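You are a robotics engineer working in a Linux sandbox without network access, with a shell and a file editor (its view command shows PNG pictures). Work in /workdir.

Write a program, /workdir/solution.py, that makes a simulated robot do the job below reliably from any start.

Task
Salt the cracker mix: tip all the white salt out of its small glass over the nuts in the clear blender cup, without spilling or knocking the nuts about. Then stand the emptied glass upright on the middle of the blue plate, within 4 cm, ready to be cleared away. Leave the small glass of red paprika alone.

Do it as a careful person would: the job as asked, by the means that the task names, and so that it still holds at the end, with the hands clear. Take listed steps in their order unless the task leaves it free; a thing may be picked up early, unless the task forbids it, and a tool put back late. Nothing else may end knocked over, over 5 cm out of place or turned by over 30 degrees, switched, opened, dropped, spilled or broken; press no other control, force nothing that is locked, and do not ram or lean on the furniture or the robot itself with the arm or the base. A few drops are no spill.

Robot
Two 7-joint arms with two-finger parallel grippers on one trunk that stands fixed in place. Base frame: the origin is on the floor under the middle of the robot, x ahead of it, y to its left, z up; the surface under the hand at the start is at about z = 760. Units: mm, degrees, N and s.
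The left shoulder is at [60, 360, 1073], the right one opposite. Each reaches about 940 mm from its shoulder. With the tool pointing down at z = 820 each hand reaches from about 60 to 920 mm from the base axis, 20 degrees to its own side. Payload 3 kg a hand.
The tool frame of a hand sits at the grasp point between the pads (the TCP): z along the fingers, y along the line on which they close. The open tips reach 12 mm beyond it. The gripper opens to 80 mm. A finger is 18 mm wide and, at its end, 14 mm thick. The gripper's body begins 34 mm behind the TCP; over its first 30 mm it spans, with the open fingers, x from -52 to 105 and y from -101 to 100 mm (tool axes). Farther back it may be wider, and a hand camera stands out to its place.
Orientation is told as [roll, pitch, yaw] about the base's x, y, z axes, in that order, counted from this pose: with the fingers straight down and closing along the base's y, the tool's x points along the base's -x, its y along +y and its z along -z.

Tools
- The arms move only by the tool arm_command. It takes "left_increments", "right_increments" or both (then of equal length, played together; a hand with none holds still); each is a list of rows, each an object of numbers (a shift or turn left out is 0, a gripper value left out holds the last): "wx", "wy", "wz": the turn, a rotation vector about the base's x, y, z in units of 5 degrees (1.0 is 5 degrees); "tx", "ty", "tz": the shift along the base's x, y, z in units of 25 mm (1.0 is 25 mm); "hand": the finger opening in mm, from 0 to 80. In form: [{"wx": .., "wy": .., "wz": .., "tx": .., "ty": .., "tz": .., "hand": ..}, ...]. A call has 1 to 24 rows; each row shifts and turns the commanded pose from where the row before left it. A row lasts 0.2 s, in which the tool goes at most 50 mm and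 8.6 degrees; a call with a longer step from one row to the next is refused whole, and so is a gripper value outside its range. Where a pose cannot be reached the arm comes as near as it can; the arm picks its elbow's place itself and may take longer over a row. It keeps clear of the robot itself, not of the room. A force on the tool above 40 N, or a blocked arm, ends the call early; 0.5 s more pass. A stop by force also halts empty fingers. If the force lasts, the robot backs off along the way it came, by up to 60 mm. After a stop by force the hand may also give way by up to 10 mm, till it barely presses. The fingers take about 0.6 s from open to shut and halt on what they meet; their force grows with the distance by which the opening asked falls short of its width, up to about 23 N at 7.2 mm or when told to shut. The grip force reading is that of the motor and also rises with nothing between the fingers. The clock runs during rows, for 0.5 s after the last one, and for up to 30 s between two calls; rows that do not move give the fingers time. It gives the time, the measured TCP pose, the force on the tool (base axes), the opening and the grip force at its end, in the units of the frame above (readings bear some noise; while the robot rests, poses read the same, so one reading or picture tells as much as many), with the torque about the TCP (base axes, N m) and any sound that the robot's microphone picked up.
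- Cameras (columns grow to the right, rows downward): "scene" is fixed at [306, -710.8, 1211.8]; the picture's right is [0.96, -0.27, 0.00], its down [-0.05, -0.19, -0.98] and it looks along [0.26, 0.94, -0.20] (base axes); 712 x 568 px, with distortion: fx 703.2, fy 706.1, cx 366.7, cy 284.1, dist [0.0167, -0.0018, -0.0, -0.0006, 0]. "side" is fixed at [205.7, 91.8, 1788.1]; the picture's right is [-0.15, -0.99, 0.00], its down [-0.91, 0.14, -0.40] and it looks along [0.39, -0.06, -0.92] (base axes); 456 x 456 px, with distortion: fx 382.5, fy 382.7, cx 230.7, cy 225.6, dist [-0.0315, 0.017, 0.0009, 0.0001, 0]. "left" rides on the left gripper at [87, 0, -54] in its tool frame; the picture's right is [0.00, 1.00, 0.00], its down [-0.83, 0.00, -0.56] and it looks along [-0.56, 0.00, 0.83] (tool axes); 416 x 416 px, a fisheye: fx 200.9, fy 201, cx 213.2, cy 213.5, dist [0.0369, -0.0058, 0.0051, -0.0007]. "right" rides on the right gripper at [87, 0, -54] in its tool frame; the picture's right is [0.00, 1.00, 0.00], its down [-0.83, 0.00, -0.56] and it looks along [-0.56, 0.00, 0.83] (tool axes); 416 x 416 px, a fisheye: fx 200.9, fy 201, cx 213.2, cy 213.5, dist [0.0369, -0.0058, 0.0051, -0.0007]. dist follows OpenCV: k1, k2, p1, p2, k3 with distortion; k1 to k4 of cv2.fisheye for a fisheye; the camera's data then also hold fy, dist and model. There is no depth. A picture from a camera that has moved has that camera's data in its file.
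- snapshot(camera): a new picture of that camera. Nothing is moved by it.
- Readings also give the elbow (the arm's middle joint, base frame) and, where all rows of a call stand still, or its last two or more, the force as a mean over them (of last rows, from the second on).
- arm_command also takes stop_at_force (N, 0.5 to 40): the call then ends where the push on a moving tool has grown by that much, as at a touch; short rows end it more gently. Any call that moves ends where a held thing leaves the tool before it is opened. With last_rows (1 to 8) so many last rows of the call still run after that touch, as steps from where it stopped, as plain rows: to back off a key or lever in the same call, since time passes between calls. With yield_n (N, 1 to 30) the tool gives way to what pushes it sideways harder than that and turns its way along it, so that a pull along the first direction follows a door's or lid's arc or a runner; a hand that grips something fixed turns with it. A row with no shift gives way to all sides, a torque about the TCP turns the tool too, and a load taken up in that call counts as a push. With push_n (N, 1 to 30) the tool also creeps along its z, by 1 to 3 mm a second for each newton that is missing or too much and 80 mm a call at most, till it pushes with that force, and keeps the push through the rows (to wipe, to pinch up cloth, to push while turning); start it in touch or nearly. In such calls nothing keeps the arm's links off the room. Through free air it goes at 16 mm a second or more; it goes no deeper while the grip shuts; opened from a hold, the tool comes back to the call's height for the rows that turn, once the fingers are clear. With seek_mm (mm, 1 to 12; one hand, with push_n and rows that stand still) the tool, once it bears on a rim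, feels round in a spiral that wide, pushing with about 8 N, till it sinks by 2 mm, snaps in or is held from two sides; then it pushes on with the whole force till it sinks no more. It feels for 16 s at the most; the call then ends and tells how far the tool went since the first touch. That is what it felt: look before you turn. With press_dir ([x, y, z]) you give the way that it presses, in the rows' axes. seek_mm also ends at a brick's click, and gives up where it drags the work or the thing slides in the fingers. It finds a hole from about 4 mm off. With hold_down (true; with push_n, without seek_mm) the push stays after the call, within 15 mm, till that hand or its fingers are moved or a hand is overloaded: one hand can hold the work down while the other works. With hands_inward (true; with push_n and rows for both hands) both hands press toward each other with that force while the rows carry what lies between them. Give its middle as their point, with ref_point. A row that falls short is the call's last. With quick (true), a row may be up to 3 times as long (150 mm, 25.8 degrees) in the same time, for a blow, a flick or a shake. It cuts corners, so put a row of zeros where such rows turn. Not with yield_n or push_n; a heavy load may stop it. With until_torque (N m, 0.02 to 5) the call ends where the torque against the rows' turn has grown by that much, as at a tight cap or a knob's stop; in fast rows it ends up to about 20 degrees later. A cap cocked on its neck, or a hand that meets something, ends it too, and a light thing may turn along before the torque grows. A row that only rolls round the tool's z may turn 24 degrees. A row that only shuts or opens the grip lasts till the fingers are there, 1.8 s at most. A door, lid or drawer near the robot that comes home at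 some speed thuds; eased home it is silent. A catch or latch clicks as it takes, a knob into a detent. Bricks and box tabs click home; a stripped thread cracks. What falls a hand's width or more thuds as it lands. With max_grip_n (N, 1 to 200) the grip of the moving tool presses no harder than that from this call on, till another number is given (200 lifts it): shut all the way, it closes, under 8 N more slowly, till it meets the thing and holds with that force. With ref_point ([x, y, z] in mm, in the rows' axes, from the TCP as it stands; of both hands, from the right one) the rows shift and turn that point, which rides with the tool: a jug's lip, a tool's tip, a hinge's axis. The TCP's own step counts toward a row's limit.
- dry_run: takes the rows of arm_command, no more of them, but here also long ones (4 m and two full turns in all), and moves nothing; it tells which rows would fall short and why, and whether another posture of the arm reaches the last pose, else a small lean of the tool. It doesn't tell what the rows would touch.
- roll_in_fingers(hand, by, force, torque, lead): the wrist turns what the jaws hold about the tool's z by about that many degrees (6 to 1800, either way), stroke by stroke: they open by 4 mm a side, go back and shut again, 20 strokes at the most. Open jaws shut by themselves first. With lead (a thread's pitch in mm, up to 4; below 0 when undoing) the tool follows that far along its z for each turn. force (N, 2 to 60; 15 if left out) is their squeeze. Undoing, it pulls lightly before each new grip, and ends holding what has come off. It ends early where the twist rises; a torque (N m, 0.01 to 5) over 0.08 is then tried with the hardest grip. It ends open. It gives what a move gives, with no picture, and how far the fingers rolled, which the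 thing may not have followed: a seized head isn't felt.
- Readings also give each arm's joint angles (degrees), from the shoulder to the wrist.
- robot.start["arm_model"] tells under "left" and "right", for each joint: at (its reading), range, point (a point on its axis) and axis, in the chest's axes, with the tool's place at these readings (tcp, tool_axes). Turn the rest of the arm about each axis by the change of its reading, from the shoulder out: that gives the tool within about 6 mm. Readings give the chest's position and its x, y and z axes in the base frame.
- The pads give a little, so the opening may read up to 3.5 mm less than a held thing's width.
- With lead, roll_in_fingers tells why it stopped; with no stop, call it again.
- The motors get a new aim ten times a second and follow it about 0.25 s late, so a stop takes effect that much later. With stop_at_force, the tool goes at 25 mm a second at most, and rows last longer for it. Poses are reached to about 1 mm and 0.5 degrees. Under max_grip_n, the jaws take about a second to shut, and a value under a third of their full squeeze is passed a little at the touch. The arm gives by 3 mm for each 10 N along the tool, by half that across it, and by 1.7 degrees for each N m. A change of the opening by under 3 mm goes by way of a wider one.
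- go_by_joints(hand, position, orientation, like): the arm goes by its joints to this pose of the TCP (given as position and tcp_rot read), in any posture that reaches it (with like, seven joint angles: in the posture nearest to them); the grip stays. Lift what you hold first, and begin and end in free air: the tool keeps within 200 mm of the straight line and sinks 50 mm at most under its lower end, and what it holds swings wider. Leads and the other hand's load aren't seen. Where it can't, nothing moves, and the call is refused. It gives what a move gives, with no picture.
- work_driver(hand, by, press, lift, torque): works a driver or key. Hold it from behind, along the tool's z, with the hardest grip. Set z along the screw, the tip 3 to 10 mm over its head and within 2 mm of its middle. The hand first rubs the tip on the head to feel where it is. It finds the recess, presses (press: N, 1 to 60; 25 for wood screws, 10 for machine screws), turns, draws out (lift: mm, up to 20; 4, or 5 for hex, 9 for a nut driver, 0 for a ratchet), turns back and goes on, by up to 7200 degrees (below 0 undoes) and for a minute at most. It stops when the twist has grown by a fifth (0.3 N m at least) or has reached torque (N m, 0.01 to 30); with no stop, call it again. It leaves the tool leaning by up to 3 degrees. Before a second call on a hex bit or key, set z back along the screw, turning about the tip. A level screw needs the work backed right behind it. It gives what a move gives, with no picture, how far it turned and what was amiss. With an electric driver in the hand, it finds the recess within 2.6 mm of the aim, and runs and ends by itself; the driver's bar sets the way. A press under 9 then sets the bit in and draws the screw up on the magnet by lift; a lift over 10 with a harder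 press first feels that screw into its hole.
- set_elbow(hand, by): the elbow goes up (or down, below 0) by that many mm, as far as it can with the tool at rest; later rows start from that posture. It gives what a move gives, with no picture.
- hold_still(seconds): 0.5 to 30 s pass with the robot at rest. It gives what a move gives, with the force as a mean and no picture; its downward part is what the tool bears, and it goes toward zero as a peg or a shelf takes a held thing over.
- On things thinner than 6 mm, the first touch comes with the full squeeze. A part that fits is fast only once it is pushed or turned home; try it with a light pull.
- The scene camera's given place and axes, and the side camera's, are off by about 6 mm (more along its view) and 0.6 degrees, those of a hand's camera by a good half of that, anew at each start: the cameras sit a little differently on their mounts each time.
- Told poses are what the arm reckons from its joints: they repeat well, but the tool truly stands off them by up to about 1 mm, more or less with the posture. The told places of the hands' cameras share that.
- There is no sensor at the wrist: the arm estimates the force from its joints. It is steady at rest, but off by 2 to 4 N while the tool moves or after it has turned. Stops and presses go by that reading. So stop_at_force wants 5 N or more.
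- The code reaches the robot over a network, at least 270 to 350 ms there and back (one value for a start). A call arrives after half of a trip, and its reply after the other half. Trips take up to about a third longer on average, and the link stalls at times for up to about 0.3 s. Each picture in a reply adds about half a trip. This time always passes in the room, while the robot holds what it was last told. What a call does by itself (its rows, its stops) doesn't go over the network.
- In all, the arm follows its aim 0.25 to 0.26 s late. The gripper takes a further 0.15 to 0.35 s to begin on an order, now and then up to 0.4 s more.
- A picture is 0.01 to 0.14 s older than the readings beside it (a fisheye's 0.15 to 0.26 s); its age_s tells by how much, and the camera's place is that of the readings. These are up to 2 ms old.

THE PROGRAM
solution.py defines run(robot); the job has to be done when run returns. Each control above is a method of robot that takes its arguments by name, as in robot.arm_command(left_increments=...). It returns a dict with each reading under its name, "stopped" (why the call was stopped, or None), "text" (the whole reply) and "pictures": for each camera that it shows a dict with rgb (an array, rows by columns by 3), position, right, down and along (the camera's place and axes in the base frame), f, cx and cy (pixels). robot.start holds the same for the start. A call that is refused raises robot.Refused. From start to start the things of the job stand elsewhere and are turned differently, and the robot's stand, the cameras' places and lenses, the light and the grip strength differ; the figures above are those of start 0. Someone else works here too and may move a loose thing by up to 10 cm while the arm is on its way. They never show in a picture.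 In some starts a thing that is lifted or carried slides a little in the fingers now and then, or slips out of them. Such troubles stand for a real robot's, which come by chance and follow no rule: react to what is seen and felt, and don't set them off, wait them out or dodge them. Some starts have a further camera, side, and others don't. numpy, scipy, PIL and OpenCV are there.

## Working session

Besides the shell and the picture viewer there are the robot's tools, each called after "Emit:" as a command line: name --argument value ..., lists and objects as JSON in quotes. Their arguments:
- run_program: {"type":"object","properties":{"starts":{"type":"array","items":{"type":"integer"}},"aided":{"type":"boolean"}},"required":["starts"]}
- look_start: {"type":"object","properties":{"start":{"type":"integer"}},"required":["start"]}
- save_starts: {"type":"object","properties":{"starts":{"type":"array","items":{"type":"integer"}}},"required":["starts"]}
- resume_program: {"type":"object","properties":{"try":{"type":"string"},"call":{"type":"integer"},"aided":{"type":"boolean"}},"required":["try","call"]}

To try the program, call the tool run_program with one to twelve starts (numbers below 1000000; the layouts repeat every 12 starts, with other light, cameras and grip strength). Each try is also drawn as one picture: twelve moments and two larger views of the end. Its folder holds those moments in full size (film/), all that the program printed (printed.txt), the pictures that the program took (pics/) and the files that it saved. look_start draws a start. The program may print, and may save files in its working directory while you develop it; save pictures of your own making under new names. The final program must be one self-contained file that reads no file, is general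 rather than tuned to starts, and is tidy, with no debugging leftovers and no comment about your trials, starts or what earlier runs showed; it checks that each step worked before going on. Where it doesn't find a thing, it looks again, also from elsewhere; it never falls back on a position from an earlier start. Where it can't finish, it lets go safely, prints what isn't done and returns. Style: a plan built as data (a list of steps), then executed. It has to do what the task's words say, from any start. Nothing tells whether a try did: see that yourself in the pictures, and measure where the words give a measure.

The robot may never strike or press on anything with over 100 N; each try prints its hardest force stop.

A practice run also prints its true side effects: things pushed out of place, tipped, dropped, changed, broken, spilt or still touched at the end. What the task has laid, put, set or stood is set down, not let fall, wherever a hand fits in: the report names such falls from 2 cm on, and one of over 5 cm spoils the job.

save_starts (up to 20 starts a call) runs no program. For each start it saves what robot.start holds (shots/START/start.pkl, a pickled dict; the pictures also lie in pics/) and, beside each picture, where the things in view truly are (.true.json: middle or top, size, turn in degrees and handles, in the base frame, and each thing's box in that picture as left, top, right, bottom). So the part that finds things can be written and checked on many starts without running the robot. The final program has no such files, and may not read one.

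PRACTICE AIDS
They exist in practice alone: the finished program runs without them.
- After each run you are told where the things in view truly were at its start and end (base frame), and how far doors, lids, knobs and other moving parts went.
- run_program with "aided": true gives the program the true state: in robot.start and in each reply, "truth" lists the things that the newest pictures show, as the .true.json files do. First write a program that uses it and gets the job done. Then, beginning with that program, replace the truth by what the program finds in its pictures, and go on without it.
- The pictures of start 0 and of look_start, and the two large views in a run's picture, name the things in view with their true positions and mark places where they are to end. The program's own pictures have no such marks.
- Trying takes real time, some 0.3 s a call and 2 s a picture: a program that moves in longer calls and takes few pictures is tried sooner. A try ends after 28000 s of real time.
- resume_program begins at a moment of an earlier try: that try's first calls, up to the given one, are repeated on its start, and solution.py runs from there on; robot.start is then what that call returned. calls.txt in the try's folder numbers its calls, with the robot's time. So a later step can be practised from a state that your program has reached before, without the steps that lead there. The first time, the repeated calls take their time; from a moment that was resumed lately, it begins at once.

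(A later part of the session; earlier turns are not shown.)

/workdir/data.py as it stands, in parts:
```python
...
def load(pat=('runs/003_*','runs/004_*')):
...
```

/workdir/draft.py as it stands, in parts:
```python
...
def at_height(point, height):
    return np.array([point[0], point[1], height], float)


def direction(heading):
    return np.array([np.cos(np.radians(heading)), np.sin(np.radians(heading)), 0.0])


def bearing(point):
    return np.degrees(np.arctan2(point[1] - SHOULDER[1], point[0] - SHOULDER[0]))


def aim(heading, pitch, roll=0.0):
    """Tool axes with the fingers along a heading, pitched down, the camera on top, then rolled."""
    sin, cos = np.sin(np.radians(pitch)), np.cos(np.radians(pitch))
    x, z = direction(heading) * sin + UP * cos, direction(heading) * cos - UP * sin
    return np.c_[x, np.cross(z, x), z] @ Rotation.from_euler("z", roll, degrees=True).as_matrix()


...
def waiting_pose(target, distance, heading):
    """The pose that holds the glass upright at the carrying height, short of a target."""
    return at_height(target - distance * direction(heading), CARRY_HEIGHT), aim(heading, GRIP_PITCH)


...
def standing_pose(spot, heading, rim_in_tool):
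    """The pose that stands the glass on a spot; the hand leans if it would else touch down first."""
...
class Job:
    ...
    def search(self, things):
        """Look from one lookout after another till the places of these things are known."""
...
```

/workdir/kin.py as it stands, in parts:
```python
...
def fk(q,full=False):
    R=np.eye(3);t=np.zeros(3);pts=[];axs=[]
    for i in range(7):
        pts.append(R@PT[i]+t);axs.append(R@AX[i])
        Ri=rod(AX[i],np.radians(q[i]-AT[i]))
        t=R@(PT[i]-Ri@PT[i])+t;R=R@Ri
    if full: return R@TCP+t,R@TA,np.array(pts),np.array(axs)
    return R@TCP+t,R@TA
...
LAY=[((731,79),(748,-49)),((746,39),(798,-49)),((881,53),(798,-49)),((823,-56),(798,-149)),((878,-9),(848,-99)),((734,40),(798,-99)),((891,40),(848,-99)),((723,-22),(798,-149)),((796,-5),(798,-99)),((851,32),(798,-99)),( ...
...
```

View /workdir/v/z.png

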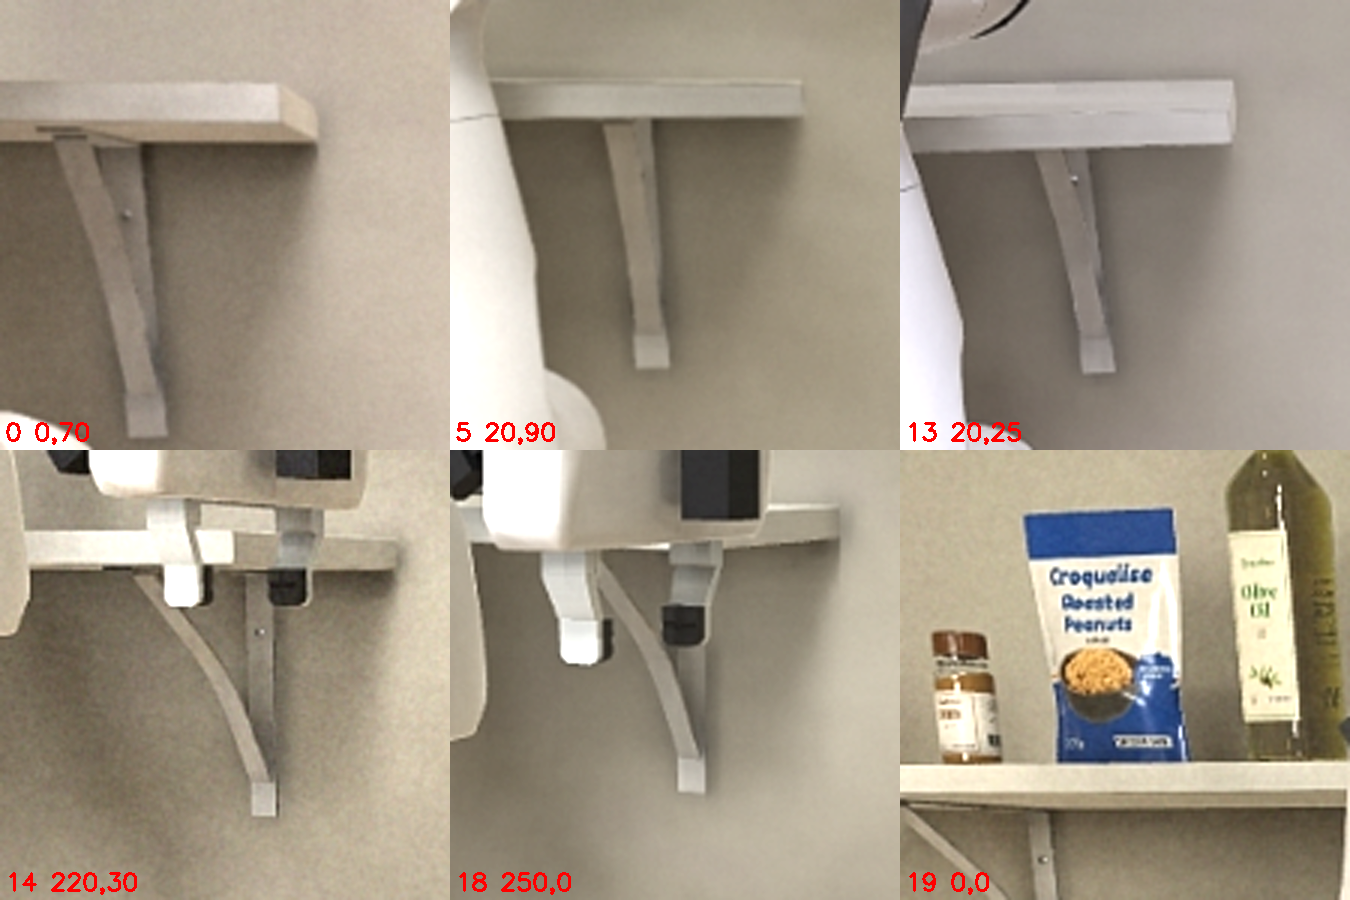

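```bash
cd /workdir && cat > shelf.py <<'E'
import pickle,numpy as np,cv2,kin
def tri(obs):
    A=np.zeros((3,3));b=np.zeros(3);rs=[]
    for s,px in obs.items():
        p=pickle.load(open(f'shots/{s}/start.pkl','rb'))['pictures']['scene']
        K=np.array([[p['f'],0,p['cx']],[0,p['fy'],p['cy']],[0,0,1]])
        u=cv2.undistortPoints(np.array([[px]],float),K,np.array(p['dist'],float))[0,0]
        d=np.array(p['along'])+u[0]*np.array(p['right'])+u[1]*np.array(p['down']);d/=np.linalg.norm(d)
        o=np.array(p['position'])-np.r_[np.array(kin.LAY[s%12][1])-[748,-49],0]
        P=np.eye(3)-np.outer(d,d);A+=P;b+=P@o;rs.append((P,o))
    x=np.linalg.solve(A,b);print(x.round(),[round(np.linalg.norm(P@(x-o))) for P,o in rs])
tri({0:(92.7,97.7),5:(137.7,118),13:(129.7,61.7),14:(298,57)})
tri({0:(106,117),14:(352,70),18:(379,29)})
E
python3 shelf.py; for d in runs/005*; do echo $d; grep -E "carry the glass to the plate|let go" $d/dbg.txt | head -2| cut -c1-110; done
```

```text
[ 183.  596. 1284.] [8, 10, 11, 17]
[ 197.  844. 1266.] [8, 21, 23]
runs/005_start36
carry the glass to the plate     ok  t 52.2 [403.1, 306.2, 964.7] q [13, -21, -31, 167, 74, 58, 36] w 38.4 F [
let go and withdraw              ok  t 65.3 [438.1, 211.7, 964.9] q [24, -15, -21, 162, 96, 52, 34] w 67.6 F [
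runs/005_start37
carry the glass to the plate     ok  t 52.7 [511.3, 45.4, 965.8] q [30, 9, -9, 135, 93, 59, 40] w 37.6 F [1.9,
let go and withdraw              ok  t 66.2 [513.0, -57.4, 964.2] q [36, 15, -3, 126, 100, 52, 43] w 67.6 F [0
runs/005_start38
carry the glass to the plate     ok  t 55.2 [377.7, 465.3, 965.5] q [-8, -25, -39, 169, 69, 56, 38] w 37.1 F [
let go and withdraw              ok  t 69.0 [459.7, 397.7, 964.6] q [7, -17, -29, 163, 93, 47, 36] w 67.9 F [-
runs/005_start39
carry the glass to the plate     ok  t 51.8 [412.5, 234.5, 965.5] q [14, -15, -18, 163, 80, 62, 35] w 35.7 F [
let go and withdraw              ok  t 65.5 [438.2, 123.1, 964.6] q [25, -10, -5, 155, 96, 46, 41] w 67.6 F [-
runs/005_start40
carry the glass to the plate     BAD t 54.5 [645.2, 26.3, 962.6] q [-40, 69, 84, 118, 63, -12, 47] w 38.7 F [2
carry the glass to the plate     BAD t 56.4 [644.2, 26.7, 961.5] q [-40, 69, 84, 118, 63, -12, 47] w 38.7 F [2
runs/005_start41
carry the glass to the plate     ok  t 53.0 [420.9, 258.0, 964.3] q [16, -15, -24, 163, 80, 61, 35] w 39.0 F [
let go and withdraw              ok  t 66.1 [449.0, 156.9, 965.3] q [28, -9, -16, 157, 99, 53, 34] w 68.0 F [0
runs/005_start42
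carry the glass to the plate     BAD t 55.4 [621.6, 17.0, 964.1] q [-41, 58, 78, 121, 59, 2, 55] w 37.4 F [-0.
carry the glass to the plate     BAD t 57.0 [615.3, 19.3, 963.3] q [-42, 56, 78, 123, 59, 4, 55] w 37.4 F [-0.
runs/005_start43
carry the glass to the plate     ok  t 50.7 [523.7, 20.5, 965.7] q [31, 12, -8, 131, 93, 59, 42] w 39.2 F [0.2
let go and withdraw              ok  t 64.2 [520.5, -81.8, 964.7] q [36, 18, -2, 122, 100, 50, 44] w 68.0 F [0
runs/005_start44
carry the glass to the plate     ok  t 54.2 [487.3, 190.2, 965.2] q [20, -3, -16, 150, 89, 61, 36] w 38.9 F [-
let go and withdraw              ok  t 67.7 [507.6, 85.4, 965.0] q [28, 3, -8, 142, 101, 53, 38] w 67.9 F [0.5
runs/005_start45
carry the glass to the plate     ok  t 54.4 [434.5, 191.5, 966.1] q [17, -10, -13, 158, 85, 62, 35] w 36.5 F [
let go and withdraw              ok  t 68.5 [449.6, 81.8, 965.0] q [29, -4, -5, 150, 99, 49, 39] w 68.4 F [-1.
runs/005_start46
carry the glass to the plate     ok  t 52.7 [430.9, 302.9, 964.9] q [14, -16, -29, 163, 79, 59, 35] w 38.2 F [
let go and withdraw              ok  t 66.2 [468.5, 203.5, 965.0] q [24, -10, -18, 157, 98, 50, 36] w 67.9 F [
runs/005_start47
carry the glass to the plate     ok  t 51.5 [529.4, -28.0, 965.7] q [32, 16, -4, 125, 93, 57, 44] w 38.3 F [1.
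let go and withdraw              ok  t 65.4 [526.5, -134.7, 963.9] q [37, 24, 2, 113, 98, 48, 47] w 68.2 F [1.
```

```bash
cd /workdir && cat > emu.py <<'E'
import numpy as np, re, glob, kin, importlib, sys
from scipy.spatial.transform import Rotation as Rot
from kin import fk,RG
np.set_printoptions(precision=0,suppress=True,linewidth=200)
def jac(q):
    p,R,pts,ax=fk(q,True)
    return p,R,np.vstack([np.cross(ax,p-pts).T/1000,ax.T]),pts,ax
def step(q,p,R,lam=1e-3,it=6):
    for _ in range(it):
        a,b,J,_,_=jac(q)
        e=np.r_[(p-a)/1000,Rot.from_matrix(R@b.T).as_rotvec()]
        if np.abs(e[:3]).max()<1e-4 and np.abs(e[3:]).max()<1e-3: break
        dq=J.T@np.linalg.solve(J@J.T+lam**2*np.eye(6),e)
        m=np.abs(dq).max()
        if m>0.25:dq*=0.25/m
        q=np.clip(q+np.degrees(dq),RG[:,0],RG[:,1])
    return q
def follow(q,poses,mm=12,deg=3):
    out=[];p,R=fk(q)
    for p1,R1 in poses:
        rv=Rot.from_matrix(R1@R.T).as_rotvec()
        n=int(max(np.linalg.norm(p1-p)/mm,np.degrees(np.linalg.norm(rv))/deg))+1
        for i in range(1,n+1):
            pp=p+(p1-p)*i/n
            q=step(q,pp,Rot.from_rotvec(rv*i/n).as_matrix()@R);out.append(np.r_[q,np.linalg.norm(fk(q)[0]-pp)])
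        p,R=p1,R1
    return q,np.array(out)
def links(q):
    p,R,pts,ax=fk(q,True)
    return np.vstack([np.linspace(pts[i],pts[j],n) for i,j,n in ((1,2,6),(2,3,3),(3,4,12),(4,6,3))]+[np.linspace(pts[6],p-50*R[:,2],4)])
def shelf(q,off=(100,-100)):
    L=links(q)-[off[0],off[1],0]
    d=np.c_[np.maximum(L[:,0]-190,0),np.maximum(596-L[:,1],0),np.maximum(np.maximum(1258-L[:,2],L[:,2]-1286),0)]
    return np.linalg.norm(d,axis=1).min()
if __name__=='__main__':
    import draft as D
    for d in sorted(glob.glob('runs/005*')):
        s=int(d.split('start')[1]);off=np.array(kin.LAY[s%12][1])-[748,-49]
        Q=[(l[:32].strip(),np.array(eval(re.search(r' q (\[.*?\])',l)[1]),float)) for l in open(d+'/dbg.txt')]
        print(s,off,'shelf',[round(shelf(q,off)) for n,q in Q[:16]])
        if s in(36,38,46,47):
          for (n0,q0),(n1,q1) in zip(Q,Q[1:]):
            if n1.split()[0] in('tip','turn','find','grip'):continue
            q,_=follow(q0,[fk(q1)]);print('   ',n1,q1,q-q1)
E
python3 emu.py
```

```text
36 [0 0] shelf [286, 278, 288, 292, 292, 276, 276, 278, 300, 300, 276, 276, 171, 256, 266, 212]
    hover over the glass [ 30.  30. -14. 109. 116.  44.  45.] [ 1.  0. -1.  0.  0.  1.  0.]
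    lower the hand beside the glass [ 28.  40. -14. 108. 124.  50.  35.] [-0. -0.  1. -0. -0. -0. -0.]
    put the fingers round the glass [ 28.  44. -13. 102. 124.  48.  37.] [ 0.  0. -1.  0.  0.  0.  0.]
    lift the glass [ 30.  28. -14. 109. 114.  43.  47.] [ 0.  0. -0.  0.  0.  0.  0.]
    carry the glass to the cup [ 38.  25. -11. 111. 137.  28.  36.] [ 0.  0. -0.  0. -0.  0.  0.]
    tilt the glass over the cup [ 46.  47. -20.  82. 102.  21.  12.] [ 0.  0. -0.  0.  0.  0.  0.]
    carry the glass to the plate [ 13. -21. -31. 167.  74.  58.  36.] [-1.  0.  1. -0.  0.  0. -0.]
    lower the glass over the plate [ 28.  13. -20. 154. 113.  64.  16.] [ 1.  0. -1.  0.  0.  0.  0.]
    set the glass down [ 26.  22. -19. 152. 115.  69.  11.] [ 1.  0. -1.  0.  0.  0.  0.]
    let go and withdraw [ 24. -15. -21. 162.  96.  52.  34.] [ 1. -0. -1. -0. -0. -0. -0.]
37 [50  0] shelf [285, 284, 291, 296, 296, 280, 280, 287, 300, 300, 285, 285, 251, 288, 293, 263]
38 [50  0] shelf [285, 295, 300, 300, 300, 296, 296, 282, 300, 300, 280, 280, 120, 195, 208, 160]
    hover over the glass [ 21.  56. -10.  66.  96.  45.  69.] [ 1.  0. -2.  0.  1.  1.  0.]
    lower the hand beside the glass [ 20.  64.  -8.  65. 105.  43.  58.] [-1. -0.  1. -0. -1. -1. -0.]
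    put the fingers round the glass [ 21.  72.  -9.  52. 101.  41.  66.] [ 0.  0. -1.  0.  1.  0.  0.]
    lift the glass [ 23.  54. -12.  67.  98.  43.  70.] [-0. -0.  1.  0. -0. -0. -0.]
    carry the glass to the cup [ 33.  31.  -7. 101. 133.  25.  40.] [-0. -0.  0. -0. -0. -0. -0.]
    tilt the glass over the cup [ 40.  56. -18.  68.  90.  20.  23.] [ 1.  0. -2.  0.  1.  1.  0.]
    carry the glass to the plate [ -8. -25. -39. 169.  69.  56.  38.] [-1.  0.  1. -0.  0.  1. -0.]
    lower the glass over the plate [ 11.  14. -29. 155. 114.  64.  16.] [ 1.  0. -1.  0.  0.  0.  0.]
    set the glass down [  9.  23. -27. 153. 117.  70.  11.] [ 1.  0. -1.  0.  0.  0.  0.]
    let go and withdraw [  7. -17. -29. 163.  93.  47.  36.] [ 1. -0. -1. -0. -0. -0. -0.]
39 [  50 -100] shelf [190, 215, 224, 230, 230, 215, 215, 205, 230, 230, 201, 201, 113, 158, 170, 122]
40 [100 -50] shelf [237, 259, 262, 262, 262, 259, 259, 250, 262, 262, 187, 187, 72, 72, 72, 72]
41 [ 50 -50] shelf [237, 233, 243, 251, 251, 233, 233, 246, 262, 262, 245, 245, 149, 211, 221, 171]
42 [100 -50] shelf [237, 256, 261, 262, 262, 257, 257, 250, 262, 262, 225, 227, 227, 20, 20, 20]
43 [  50 -100] shelf [190, 193, 205, 214, 214, 192, 192, 208, 230, 230, 208, 208, 156, 197, 206, 170]
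44 [ 50 -50] shelf [237, 248, 253, 261, 261, 247, 247, 245, 262, 262, 242, 242, 183, 220, 228, 191]
45 [ 50 -50] shelf [237, 249, 257, 262, 262, 250, 250, 243, 262, 262, 241, 241, 176, 216, 225, 180]
46 [  50 -100] shelf [190, 191, 203, 211, 211, 191, 191, 209, 230, 230, 205, 205, 79, 159, 168, 123]
    hover over the glass [ 32.  34. -10. 102. 114.  41.  48.] [ 2.  0. -2.  0.  1.  1.  0.]
    lower the hand beside the glass [ 30.  44. -10. 101. 121.  47.  38.] [-0. -0.  1. -0. -0. -0. -0.]
    put the fingers round the glass [ 31.  49.  -9.  93. 121.  44.  41.] [ 0.  0. -0.  0.  0.  0.  0.]
    lift the glass [ 33.  33. -11. 101. 111.  41.  51.] [-0. -0.  0.  0. -0. -0. -0.]
    carry the glass to the cup [ 41.  40. -10.  88. 126.  23.  52.] [-1. -0.  1. -0. -0. -0. -0.]
    tilt the glass over the cup [ 44.  71. -23.  44.  78.  24.  44.] [ 2.  1. -5. -0.  5.  2. -0.]
    carry the glass to the plate [ 14. -16. -29. 163.  79.  59.  35.] [-1.  0.  1. -0.  0.  0. -0.]
    lower the glass over the plate [ 26.  16. -17. 149. 114.  63.  18.] [ 1.  0. -1.  0.  0.  0.  0.]
    set the glass down [ 25.  23. -16. 147. 117.  64.  13.] [ 1.  0. -1.  0.  0.  0.  0.]
    let go and withdraw [ 24. -10. -18. 157.  98.  50.  36.] [ 1. -0. -1. -0. -0. -0. -0.]
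47 [  50 -100] shelf [190, 208, 219, 226, 226, 208, 208, 205, 230, 230, 205, 205, 164, 206, 214, 181]
    hover over the glass [ 31.  47.  -7.  81. 105.  38.  59.] [ 1.  0. -1.  0.  1.  1.  0.]
    lower the hand beside the glass [ 29.  56.  -6.  79. 113.  41.  49.] [-1. -0.  1. -0. -0. -0. -0.]
    put the fingers round the glass [ 31.  62.  -6.  69. 110.  38.  55.] [ 0.  0. -0.  0.  0.  0.  0.]
    lift the glass [ 32.  46.  -8.  80. 103.  38.  62.] [ 0. -0. -0.  0.  0.  0. -0.]
    carry the glass to the cup [ 39.  39.  -7.  88. 126.  22.  49.] [-1. -0.  2. -0. -0. -1. -1.]
    tilt the glass over the cup [ 44.  69. -20.  47.  77.  23.  43.] [ 2.  1. -5. -0.  4.  2. -0.]
    carry the glass to the plate [ 32.  16.  -4. 125.  93.  57.  44.] [-1. -0.  1. -0. -0. -0. -0.]
    lower the glass over the plate [ 38.  40.   3. 106. 106.  48.  37.] [ 1. -0. -1.  0.  0.  1.  0.]
    set the glass down [ 38.  45.   2. 102. 108.  49.  33.] [-1.  0.  1. -0. -0. -0. -0.]
    let go and withdraw [ 37.  24.   2. 113.  98.  48.  47.] [ 1. -0. -1.  0.  0.  0.  0.]
```

```bash
cd /workdir && cat > scan1.py <<'E'
from emu import *
import draft as D
rim=np.array([14*np.cos(np.radians(24))+1*np.sin(np.radians(24)),0,-14*np.sin(np.radians(24))+np.cos(np.radians(24))])
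q0=np.array([39, 39, -7, 88, 126, 21, 49.])
for pl in ((448,185),(477,379),(443,107),(480,180),(525,-162),(545,-51),(430,400),(430,280),(600,300),(420,0)):
  P=np.array([*pl,780.]);print(pl)
  for ti,dist in ((45,130),(45,60),(30,130),(30,80),(30,40),(20,130),(20,80),(20,40),(12,60),(0,60),(-30,60)):
    h=D.bearing(P)-ti
    w=D.waiting_pose(P,dist,h);o=D.standing_pose(D.at_height(P,811),h,rim);s=D.standing_pose(D.at_height(P,766),h,rim)
    up=(D.at_height(s[0]-25*D.direction(h),965),s[1])
    q,T=follow(q0,[w,o,s,up],mm=25,deg=6)
    Q=T[:,:7];mg=np.minimum(Q-RG[:,0],RG[:,1]-Q)
    print('  ',ti,dist,'shelf',round(min(shelf(x) for x in Q)),'err',round(T[:,7].max(),1),'margin',mg.min(0),'q6min',round(np.abs(Q[:,5]).min()),q)
E
python3 scan1.py
```

```text
(448, 185)
   45 130 shelf 74 err 0.0 margin [126.  64. 135.   7.  36.  57.  73.] q6min 24 [ 25. -15. -21. 162.  96.  52.  34.]
   45 60 shelf 109 err 0.0 margin [126.  64. 142.  10.  36.  57.  73.] q6min 24 [ 24. -15. -20. 162.  96.  52.  34.]
   30 130 shelf 74 err 63.3 margin [125.  60. 137.   0.  28.  56.  74.] q6min 23 [ 34. -20. -22. 166. 119.  39.  26.]
   30 80 shelf 88 err 0.0 margin [125.  64. 142.   1.  28.  56.  74.] q6min 23 [ 31. -20. -19. 166. 119.  40.  27.]
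   30 40 shelf 95 err 0.0 margin [125.  64. 145.   6.  28.  56.  74.] q6min 23 [ 30. -20. -18. 166. 119.  40.  27.]
   20 130 shelf 6 err 126.4 margin [118.  43. 132.   0.  12.  52.  74.] q6min 19 [ 44. -23. -30. 166. 140.  31.  13.]
   20 80 shelf 69 err 11.9 margin [125.  64. 144.   0.  14.  55.  74.] q6min 22 [ 34. -22. -18. 167. 139.  34.  18.]
   20 40 shelf 83 err 0.0 margin [125.  64. 146.   5.  14.  55.  75.] q6min 22 [ 33. -22. -17. 167. 139.  34.  18.]
   12 60 shelf 68 err 0.0 margin [123.  64. 146.   2.   1.  55.  75.] q6min 22 [ 36. -22. -17. 167. 156.  31.   8.]
   0 60 shelf 96 err 36.3 margin [119.  64. 129.   1.   0.  54.  76.] q6min 21 [ -4. -26.  35. 167. 164.  32.  19.]
   -30 60 shelf 184 err 9.0 margin [14.  7. 78. 19.  0. 30.  0.] q6min 0 [143.  70. -78. 154. 154.   3. 116.]
(477, 379)
   45 130 shelf 28 err 0.0 margin [125.  64. 119.   5.  30.  56.  74.] q6min 23 [ 18. -20. -41. 163.  93.  45.  33.]
   45 60 shelf 44 err 0.0 margin [126.  64. 125.   8.  30.  56.  74.] q6min 23 [ 14. -19. -38. 163.  93.  47.  34.]
   30 130 shelf 35 err 95.8 margin [125.  49. 108.   0.  20.  55.  74.] q6min 22 [ 33. -30. -50. 165. 120.  27.  17.]
   30 80 shelf 55 err 0.0 margin [125.  64. 122.   0.  20.  55.  74.] q6min 22 [ 23. -25. -39. 166. 119.  32.  22.]
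   30 40 shelf 65 err 0.0 margin [125.  64. 125.   5.  21.  55.  74.] q6min 22 [ 20. -25. -36. 166. 119.  34.  23.]
   20 130 shelf 6 err 74.1 margin [111.  36.  97.   0.   8.  37.  75.] q6min 4 [ 39. -34. -56. 164. 146.  22.  -6.]
   20 80 shelf 55 err 7.3 margin [125.  60. 123.   0.  10.  55.  75.] q6min 22 [ 24. -27. -38. 167. 141.  28.   8.]
   20 40 shelf 67 err 0.0 margin [125.  64. 126.   5.  10.  55.  75.] q6min 22 [ 22. -26. -36. 167. 141.  29.  10.]
   12 60 shelf 67 err 0.8 margin [123.  64. 127.   2.   0.  55.  75.] q6min 22 [ 23. -27. -35. 167. 159.  28.  -2.]
   0 60 shelf 102 err 37.8 margin [115.  64. 134.   0.   0.  54.  76.] q6min 21 [-26. -26.  30. 169. 164.  31.  17.]
   -30 60 shelf 190 err 9.6 margin [39.  7. 82. 18.  0. 30.  0.] q6min 1 [118.  70. -78. 155. 154.   2. 117.]
(443, 107)
   45 130 shelf 109 err 0.0 margin [126.  64. 142.  12.  37.  57.  73.] q6min 24 [ 29.  -9. -14. 157.  99.  54.  34.]
   45 60 shelf 120 err 0.0 margin [126.  64. 148.  15.  37.  57.  73.] q6min 24 [ 29.  -9. -14. 157.  99.  54.  34.]
   30 130 shelf 88 err 0.0 margin [125.  64. 144.   0.  28.  56.  74.] q6min 23 [ 35. -13. -13. 161. 121.  42.  28.]
   30 80 shelf 95 err 0.0 margin [125.  64. 149.   6.  28.  56.  74.] q6min 23 [ 34. -13. -12. 161. 121.  42.  28.]
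   30 40 shelf 105 err 0.0 margin [125.  64. 152.  11.  28.  56.  74.] q6min 23 [ 34. -13. -12. 161. 121.  42.  28.]
   20 130 shelf 58 err 40.0 margin [125.  63. 146.   0.  13.  56.  74.] q6min 23 [ 39. -15. -13. 161. 140.  36.  20.]
   20 80 shelf 78 err 0.0 margin [125.  64. 151.   4.  14.  56.  74.] q6min 23 [ 38. -15. -11. 161. 139.  36.  20.]
   20 40 shelf 95 err 0.0 margin [125.  64. 152.  10.  14.  56.  74.] q6min 23 [ 38. -15. -11. 161. 139.  36.  20.]
   12 60 shelf 80 err 0.0 margin [123.  64. 152.   7.   2.  55.  75.] q6min 22 [ 41. -16. -11. 161. 156.  33.  12.]
   0 60 shelf 89 err 35.6 margin [118.  64. 139.   7.   0.  55.  76.] q6min 22 [ 11. -17.  25. 161. 164.  32.   9.]
   -30 60 shelf 184 err 6.8 margin [12.  6. 79. 24.  0. 32.  0.] q6min 1 [146.  71. -78. 148. 152.   4. 116.]
(480, 180)
   45 130 shelf 81 err 0.0 margin [126.  64. 136.  11.  36.  57.  73.] q6min 24 [ 25.  -9. -20. 157.  98.  53.  34.]
   45 60 shelf 119 err 0.0 margin [126.  64. 143.  15.  36.  57.  73.] q6min 24 [ 24.  -9. -19. 157.  98.  53.  34.]
   30 130 shelf 88 err 0.0 margin [125.  64. 139.   0.  27.  56.  74.] q6min 23 [ 32. -14. -20. 161. 121.  41.  27.]
   30 80 shelf 99 err 0.0 margin [125.  64. 143.   6.  28.  56.  74.] q6min 23 [ 30. -14. -18. 161. 121.  41.  27.]
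   30 40 shelf 108 err 0.0 margin [125.  64. 146.  11.  28.  56.  74.] q6min 23 [ 30. -14. -18. 161. 121.  41.  28.]
   20 130 shelf 64 err 37.9 margin [125.  62. 140.   0.  13.  56.  74.] q6min 23 [ 36. -16. -20. 161. 140.  35.  18.]
   20 80 shelf 84 err 0.0 margin [125.  64. 145.   4.  13.  55.  74.] q6min 22 [ 34. -16. -18. 161. 140.  35.  19.]
   20 40 shelf 98 err 0.0 margin [125.  64. 146.  10.  13.  55.  74.] q6min 22 [ 33. -16. -17. 161. 140.  35.  19.]
   12 60 shelf 84 err 0.0 margin [124.  64. 146.   7.   1.  55.  75.] q6min 22 [ 36. -16. -18. 161. 156.  32.   9.]
   0 60 shelf 99 err 36.3 margin [118.  64. 143.   6.   0.  54.  76.] q6min 21 [  4. -17.  21. 162. 164.  32.   8.]
   -30 60 shelf 189 err 6.9 margin [22.  6. 82. 24.  0. 32.  0.] q6min 1 [136.  71. -78. 149. 152.   4. 116.]
(525, -162)
   45 130 shelf 166 err 0.0 margin [124.  54. 158.  50.  41.  59.  71.] q6min 26 [ 39.  24.  -1. 113.  99.  49.  48.]
   45 60 shelf 177 err 0.0 margin [124.  54. 158.  57.  41.  58.  71.] q6min 25 [ 40.  24.  -1. 113.  99.  49.  48.]
   30 130 shelf 156 err 0.0 margin [120.  56. 157.  41.  34.  57.  72.] q6min 24 [ 43.  21.   0. 117. 118.  36.  41.]
   30 80 shelf 168 err 0.0 margin [120.  56. 158.  48.  34.  57.  72.] q6min 24 [ 43.  21.   0. 117. 118.  36.  41.]
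   30 40 shelf 177 err 0.0 margin [120.  56. 158.  55.  34.  56.  72.] q6min 23 [ 43.  21.   0. 117. 118.  36.  41.]
   20 130 shelf 152 err 0.0 margin [117.  57. 157.  38.  19.  56.  73.] q6min 23 [ 46.  20.  -0. 117. 135.  29.  32.]
   20 80 shelf 167 err 0.0 margin [116.  57. 157.  47.  19.  56.  73.] q6min 23 [ 47.  20.  -1. 117. 135.  29.  32.]
   20 40 shelf 177 err 0.0 margin [116.  57. 157.  55.  19.  55.  73.] q6min 22 [ 47.  20.  -1. 117. 135.  29.  33.]
   12 60 shelf 174 err 0.0 margin [112.  57. 157.  51.   5.  55.  74.] q6min 22 [ 51.  20.  -4. 116. 150.  24.  24.]
   0 60 shelf 183 err 10.2 margin [ 57.  44. 104.  52.   0.  54.  70.] q6min 21 [107.  38. -60. 116. 161.  26.  49.]
   -30 60 shelf 204 err 6.2 margin [43.  8. 94. 68.  0. 25. 12.] q6min 2 [115.  66. -67.  99. 153.  -8.  99.]
(545, -51)
   45 130 shelf 150 err 0.0 margin [126.  61. 153.  39.  40.  59.  72.] q6min 26 [ 34.  16.  -5. 126. 101.  52.  43.]
   45 60 shelf 159 err 0.0 margin [126.  61. 157.  45.  40.  58.  71.] q6min 25 [ 34.  16.  -5. 126. 101.  52.  43.]
   30 130 shelf 139 err 0.0 margin [125.  63. 155.  30.  31.  57.  73.] q6min 24 [ 38.  12.  -4. 129. 121.  40.  36.]
   30 80 shelf 149 err 0.0 margin [125.  63. 157.  36.  31.  57.  73.] q6min 24 [ 38.  12.  -4. 129. 121.  40.  36.]
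   30 40 shelf 158 err 0.0 margin [125.  63. 157.  42.  31.  57.  73.] q6min 24 [ 38.  12.  -4. 129. 121.  40.  36.]
   20 130 shelf 132 err 0.0 margin [122.  64. 156.  27.  16.  56.  74.] q6min 23 [ 42.  11.  -4. 130. 138.  33.  28.]
   20 80 shelf 146 err 0.0 margin [122.  64. 157.  35.  16.  56.  74.] q6min 23 [ 42.  11.  -5. 130. 138.  33.  28.]
   20 40 shelf 157 err 0.0 margin [121.  64. 157.  42.  16.  56.  74.] q6min 23 [ 42.  11.  -5. 130. 138.  33.  29.]
   12 60 shelf 152 err 0.0 margin [118.  64. 156.  39.   3.  55.  75.] q6min 22 [ 46.  11.  -7. 129. 153.  29.  20.]
   0 60 shelf 156 err 19.0 margin [58. 57. 99. 39.  0. 54. 76.] q6min 21 [106.  26. -65. 129. 164.  28.  35.]
   -30 60 shelf 201 err 7.8 margin [39.  6. 89. 56.  0. 30.  5.] q6min 0 [120.  68. -72. 115. 150.  -2. 107.]
(430, 400)
   45 130 shelf 30 err 28.7 margin [125.  62. 110.   0.  27.  56.  74.] q6min 23 [ 15. -33. -46. 171.  84.  37.  36.]
   45 60 shelf 38 err 0.0 margin [125.  64. 113.   0.  27.  56.  74.] q6min 23 [ 12. -32. -44. 171.  85.  39.  36.]
   30 130 shelf 11 err 311.4 margin [53.  0. 44.  0.  0. 50. 31.] q6min 17 [-73. -65.  69. 174. 135.  88.  62.]
   30 80 shelf 0 err 157.0 margin [112.  39.  85.   0.  16.  48.  68.] q6min 15 [ 30. -46. -56. 171. 119.  15.  10.]
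   30 40 shelf 39 err 22.7 margin [125.  59. 113.   0.  17.  55.  74.] q6min 22 [ 19. -39. -43. 173. 115.  24.  20.]
   20 130 shelf 0 err 89.2 margin [78. 17. 42.  0.  4. 17. 75.] q6min 1 [ 31. -47. -60. 170. 150.  15. -19.]
   20 80 shelf 0 err 66.4 margin [104.  40.  86.   0.   5.  40.  75.] q6min 7 [ 29. -45. -56. 171. 147.  16. -14.]
   20 40 shelf 41 err 18.5 margin [124.  58. 115.   0.   6.  54.  75.] q6min 21 [ 19. -39. -42. 173. 141.  22.   2.]
   12 60 shelf 56 err 65.8 margin [122.  52. 123.   0.   0.  52.  75.] q6min 19 [ 16. -38. -36. 174. 159.  24.  -8.]
   0 60 shelf 24 err 93.6 margin [91. 50. 97.  0.  0. 54. 72.] q6min 21 [-39. -47.  56. 174. 164.  30.  47.]
   -30 60 shelf 189 err 13.9 margin [32.  9. 82. 12.  0. 26.  0.] q6min 1 [124.  68. -78. 161. 157.  -1. 117.]
(430, 280)
   45 130 shelf 50 err 0.0 margin [126.  64. 126.   0.  33.  56.  74.] q6min 23 [ 21. -26. -33. 170.  89.  46.  35.]
   45 60 shelf 71 err 0.0 margin [126.  64. 131.   2.  33.  56.  74.] q6min 23 [ 19. -25. -31. 170.  89.  47.  35.]
   30 130 shelf 13 err 318.0 margin [72.  0. 45.  0.  0. 56. 34.] q6min 23 [-57. -66.  72. 174. 136.  90.  63.]
   30 80 shelf 57 err 106.9 margin [125.  50. 124.   0.  25.  56.  74.] q6min 23 [ 31. -34. -36. 173. 115.  29.  23.]
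   30 40 shelf 77 err 19.8 margin [125.  64. 132.   0.  24.  56.  74.] q6min 23 [ 25. -32. -29. 174. 115.  33.  26.]
   20 130 shelf 0 err 127.5 margin [15.  6. 32.  0.  5.  8. 67.] q6min 7 [ 149.   47. -132.  174.  138.   56.   52.]
   20 80 shelf 13 err 95.8 margin [118.  44. 117.   0.  12.  47.  75.] q6min 14 [ 38. -37. -41. 172. 141.  23.   3.]
   20 40 shelf 69 err 23.1 margin [125.  62. 133.   0.  14.  55.  75.] q6min 22 [ 28. -34. -28. 174. 138.  27.  12.]
   12 60 shelf 47 err 57.1 margin [123.  55. 129.   0.   1.  54.  75.] q6min 21 [ 32. -35. -31. 173. 158.  25.  -3.]
   0 60 shelf 86 err 79.4 margin [118.  53. 106.   0.   0.  54.  76.] q6min 21 [-21. -44.  53. 174. 164.  31.  43.]
   -30 60 shelf 186 err 13.2 margin [16.  9. 80. 13.  0. 26.  0.] q6min 0 [141.  68. -78. 160. 156.  -0. 117.]
(600, 300)
   45 130 shelf 50 err 0.0 margin [126.  63. 132.  24.  35.  56.  73.] q6min 23 [ 18.   4. -26. 142. 102.  54.  38.]
   45 60 shelf 88 err 0.0 margin [126.  63. 137.  29.  36.  56.  73.] q6min 23 [ 17.   4. -25. 142. 102.  54.  38.]
   30 130 shelf 77 err 0.0 margin [126.  63. 134.  15.  26.  56.  74.] q6min 23 [ 24.  -0. -26. 146. 123.  42.  31.]
   30 80 shelf 101 err 0.0 margin [126.  63. 137.  21.  26.  56.  73.] q6min 23 [ 23.  -0. -25. 146. 123.  42.  31.]
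   30 40 shelf 121 err 0.0 margin [126.  63. 140.  26.  26.  56.  73.] q6min 23 [ 22.  -0. -24. 146. 123.  42.  31.]
   20 130 shelf 92 err 0.0 margin [125.  64. 135.  12.  12.  55.  74.] q6min 22 [ 28.  -2. -26. 147. 140.  36.  23.]
   20 80 shelf 114 err 0.0 margin [125.  63. 137.  19.  12.  55.  74.] q6min 22 [ 27.  -2. -26. 147. 140.  36.  23.]
   20 40 shelf 131 err 0.0 margin [125.  63. 139.  25.  12.  55.  74.] q6min 22 [ 27.  -2. -25. 147. 140.  36.  23.]
   12 60 shelf 124 err 0.0 margin [125.  63. 137.  22.   1.  55.  74.] q6min 22 [ 31.  -2. -27. 146. 155.  32.  14.]
   0 60 shelf 120 err 31.3 margin [117.  63. 127.  21.   0.  54.  75.] q6min 21 [ 42.  -3. -36. 146. 164.  30.  -2.]
   -30 60 shelf 194 err 3.1 margin [55.  5. 85. 38.  0. 32.  0.] q6min 1 [104.  71. -76. 134. 149.   4. 114.]
(420, 0)
   45 130 shelf 125 err 0.0 margin [126.  64. 150.  19.  38.  58.  72.] q6min 25 [ 35.  -1.  -6. 148. 101.  54.  36.]
   45 60 shelf 129 err 0.0 margin [126.  64. 156.  23.  38.  58.  72.] q6min 25 [ 35.  -1.  -6. 148. 101.  54.  36.]
   30 130 shelf 99 err 0.0 margin [124.  64. 153.   9.  28.  57.  73.] q6min 24 [ 40.  -5.  -4. 152. 123.  43.  30.]
   30 80 shelf 111 err 0.0 margin [124.  64. 157.  15.  28.  57.  73.] q6min 24 [ 40.  -5.  -4. 152. 123.  43.  30.]
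   30 40 shelf 121 err 0.0 margin [124.  64. 157.  20.  28.  57.  73.] q6min 24 [ 40.  -5.  -4. 152. 123.  43.  30.]
   20 130 shelf 78 err 0.0 margin [121.  64. 156.   5.  14.  56.  74.] q6min 23 [ 43.  -7.  -3. 153. 140.  37.  23.]
   20 80 shelf 99 err 0.0 margin [121.  64. 157.  12.  14.  56.  74.] q6min 23 [ 43.  -7.  -3. 153. 140.  37.  23.]
   20 40 shelf 116 err 0.0 margin [121.  64. 157.  19.  14.  56.  74.] q6min 23 [ 43.  -7.  -4. 153. 140.  37.  23.]
   12 60 shelf 103 err 0.0 margin [118.  64. 156.  16.   2.  55.  74.] q6min 22 [ 46.  -7.  -4. 153. 155.  33.  14.]
   0 60 shelf 102 err 32.6 margin [114.  64. 154.  15.   0.  55.  75.] q6min 22 [ 36.  -7.   9. 152. 164.  31.   2.]
   -30 60 shelf 189 err 4.4 margin [11.  5. 82. 32.  0. 33.  0.] q6min 0 [148.  71. -77. 140. 151.   4. 115.]
```

```bash
cd /workdir && cat > scan2.py <<'E'
from emu import *
import draft as D, itertools
rim=np.array([14*np.cos(np.radians(24))+1*np.sin(np.radians(24)),0,-14*np.sin(np.radians(24))+np.cos(np.radians(24))])
q0=np.array([39, 39, -7, 88, 126, 21, 49.])
cases=[((x+o[0],y+o[1]),o) for x,y in ((395,380),(470,380),(395,200),(395,0)) for o in ((0,0),(50,-100),(100,-100))]
print(cases)
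for ti in (45,35,28):
  for dist,z,pitch in ((130,965,24),(0,853,24),(0,900,24),(40,900,24),(60,930,45),(90,930,45),(90,965,55),(40,965,50)):
    res=[];mgs=[]
    for pl,off in cases:
        P=np.array([*pl,780.]);h=D.bearing(P)-ti
        w=(D.at_height(P-dist*D.direction(h),z),D.aim(h,pitch));o=D.standing_pose(D.at_height(P,811),h,rim)
        q,T=follow(q0,[w,o],mm=40,deg=10)
        Q=T[:,:7];mgs.append(np.minimum(Q-RG[:,0],RG[:,1]-Q).min(0))
        res.append(round(min(shelf(x,off) for x in Q[3:]))*(1 if T[:,7].max()<2 else -1))
    print(ti,dist,z,pitch,res,np.min(mgs,0))
E
python3 scan2.py
```

```text
[((395, 380), (0, 0)), ((445, 280), (50, -100)), ((495, 280), (100, -100)), ((470, 380), (0, 0)), ((520, 280), (50, -100)), ((570, 280), (100, -100)), ((395, 200), (0, 0)), ((445, 100), (50, -100)), ((495, 100), (100, -100)), ((395, 0), (0, 0)), ((445, -100), (50, -100)), ((495, -100), (100, -100))]
45 130 965 24 [-121, 47, 45, 118, 47, 53, 162, 112, 123, 220, 144, 151] [125.  53. 116.   0.  27.  57.  71.]
45 0 853 24 [172, 126, 135, 196, 145, 148, 245, 160, 165, 266, 188, 192] [124.  63. 127.   6.  24.  57.  74.]
45 0 900 24 [163, 114, 124, 178, 130, 138, 228, 146, 153, 254, 179, 184] [124.  64. 125.   2.  25.  57.  73.]
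45 40 900 24 [148, 91, 101, 157, 108, 116, 218, 141, 148, 248, 173, 178] [124.  64. 122.   0.  25.  57.  73.]
45 60 930 45 [-151, 99, 111, 170, 117, 126, 193, 121, 132, 226, 159, 168] [121.  59. 107.   0.  33.  55.  58.]
45 90 930 45 [-144, 87, 96, 158, 100, 109, -198, 117, 128, 221, 153, 162] [123.  56. 111.   0.  33.  56.  57.]
45 90 965 55 [-146, 84, 101, 158, 104, 112, -173, 99, 116, 201, 143, 154] [119.  47. 108.   0.  36.  50.  34.]
45 40 965 50 [-139, 100, 112, 174, 119, 129, 176, 108, 124, 213, 153, 164] [118.  54.  95.   0.  36.  51.  39.]
35 130 965 24 [-59, -56, 62, -134, 64, 70, -150, 102, 114, 201, 134, 142] [  0.   0. 111.   0.  20.   0.  36.]
35 0 853 24 [181, 133, 144, 204, 152, 158, 242, 159, 165, 265, 188, 192] [121.  63. 127.   2.  17.  57.  75.]
35 0 900 24 [-169, 120, 132, 186, 138, 148, 222, 143, 151, 251, 177, 183] [121.  64. 125.   0.  18.  56.  74.]
35 40 900 24 [-147, 99, 111, 167, 117, 128, 218, 137, 145, 243, 170, 176] [122.  64. 121.   0.  18.  56.  74.]
35 60 930 45 [-133, 94, 113, 180, 121, 132, -170, 113, 127, 219, 155, 165] [119.  45. 101.   0.  28.  43.  43.]
35 90 930 45 [-99, -88, 104, 167, 111, 124, -170, 106, 122, 210, 148, 157] [120.   0. 121.   0.  27.  42.  29.]
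35 90 965 55 [-157, -69, 94, -148, 109, 120, -149, 88, 107, 190, 137, 148] [118.   0. 102.   0.  34.  39.  20.]
35 40 965 50 [-139, 88, 104, 179, 113, 127, -156, 101, 120, 207, 150, 161] [116.  44. 106.   0.  32.  40.  27.]
28 130 965 24 [-6, -6, -63, -116, 71, 82, -126, 84, 101, 184, 127, 137] [89.  0. 51.  0.  0.  0. 31.]
28 0 853 24 [188, 140, 150, 210, 153, 159, 241, 158, 165, 264, 188, 193] [119.  63. 127.   0.  11.  56.  75.]
28 0 900 24 [-171, 124, 136, 191, 140, 149, 217, 141, 151, 249, 177, 183] [119.  64. 125.   0.  12.  56.  75.]
28 40 900 24 [-147, 103, 117, 174, 124, 136, -210, 134, 143, 240, 169, 175] [119.  64. 119.   0.  12.  56.  75.]
28 60 930 45 [-55, 84, 108, 183, 118, 130, -152, 110, 126, 216, 154, 164] [118.  43. 115.   0.  22.  20.  61.]
28 90 930 45 [-41, -73, 99, 166, 110, 125, -133, 99, 119, 205, 146, 156] [119.  29. 103.   0.  21.   6.  53.]
28 90 965 55 [0, -46, 81, -125, 102, 116, -135, 80, 102, 184, 134, 145] [104.  35. 113.   0.  27.   0.  18.]
28 40 965 50 [0, 73, 98, 187, 110, 126, -137, 99, 119, 205, 149, 160] [109.   5.  43.   0.  27.   0.  37.]
```

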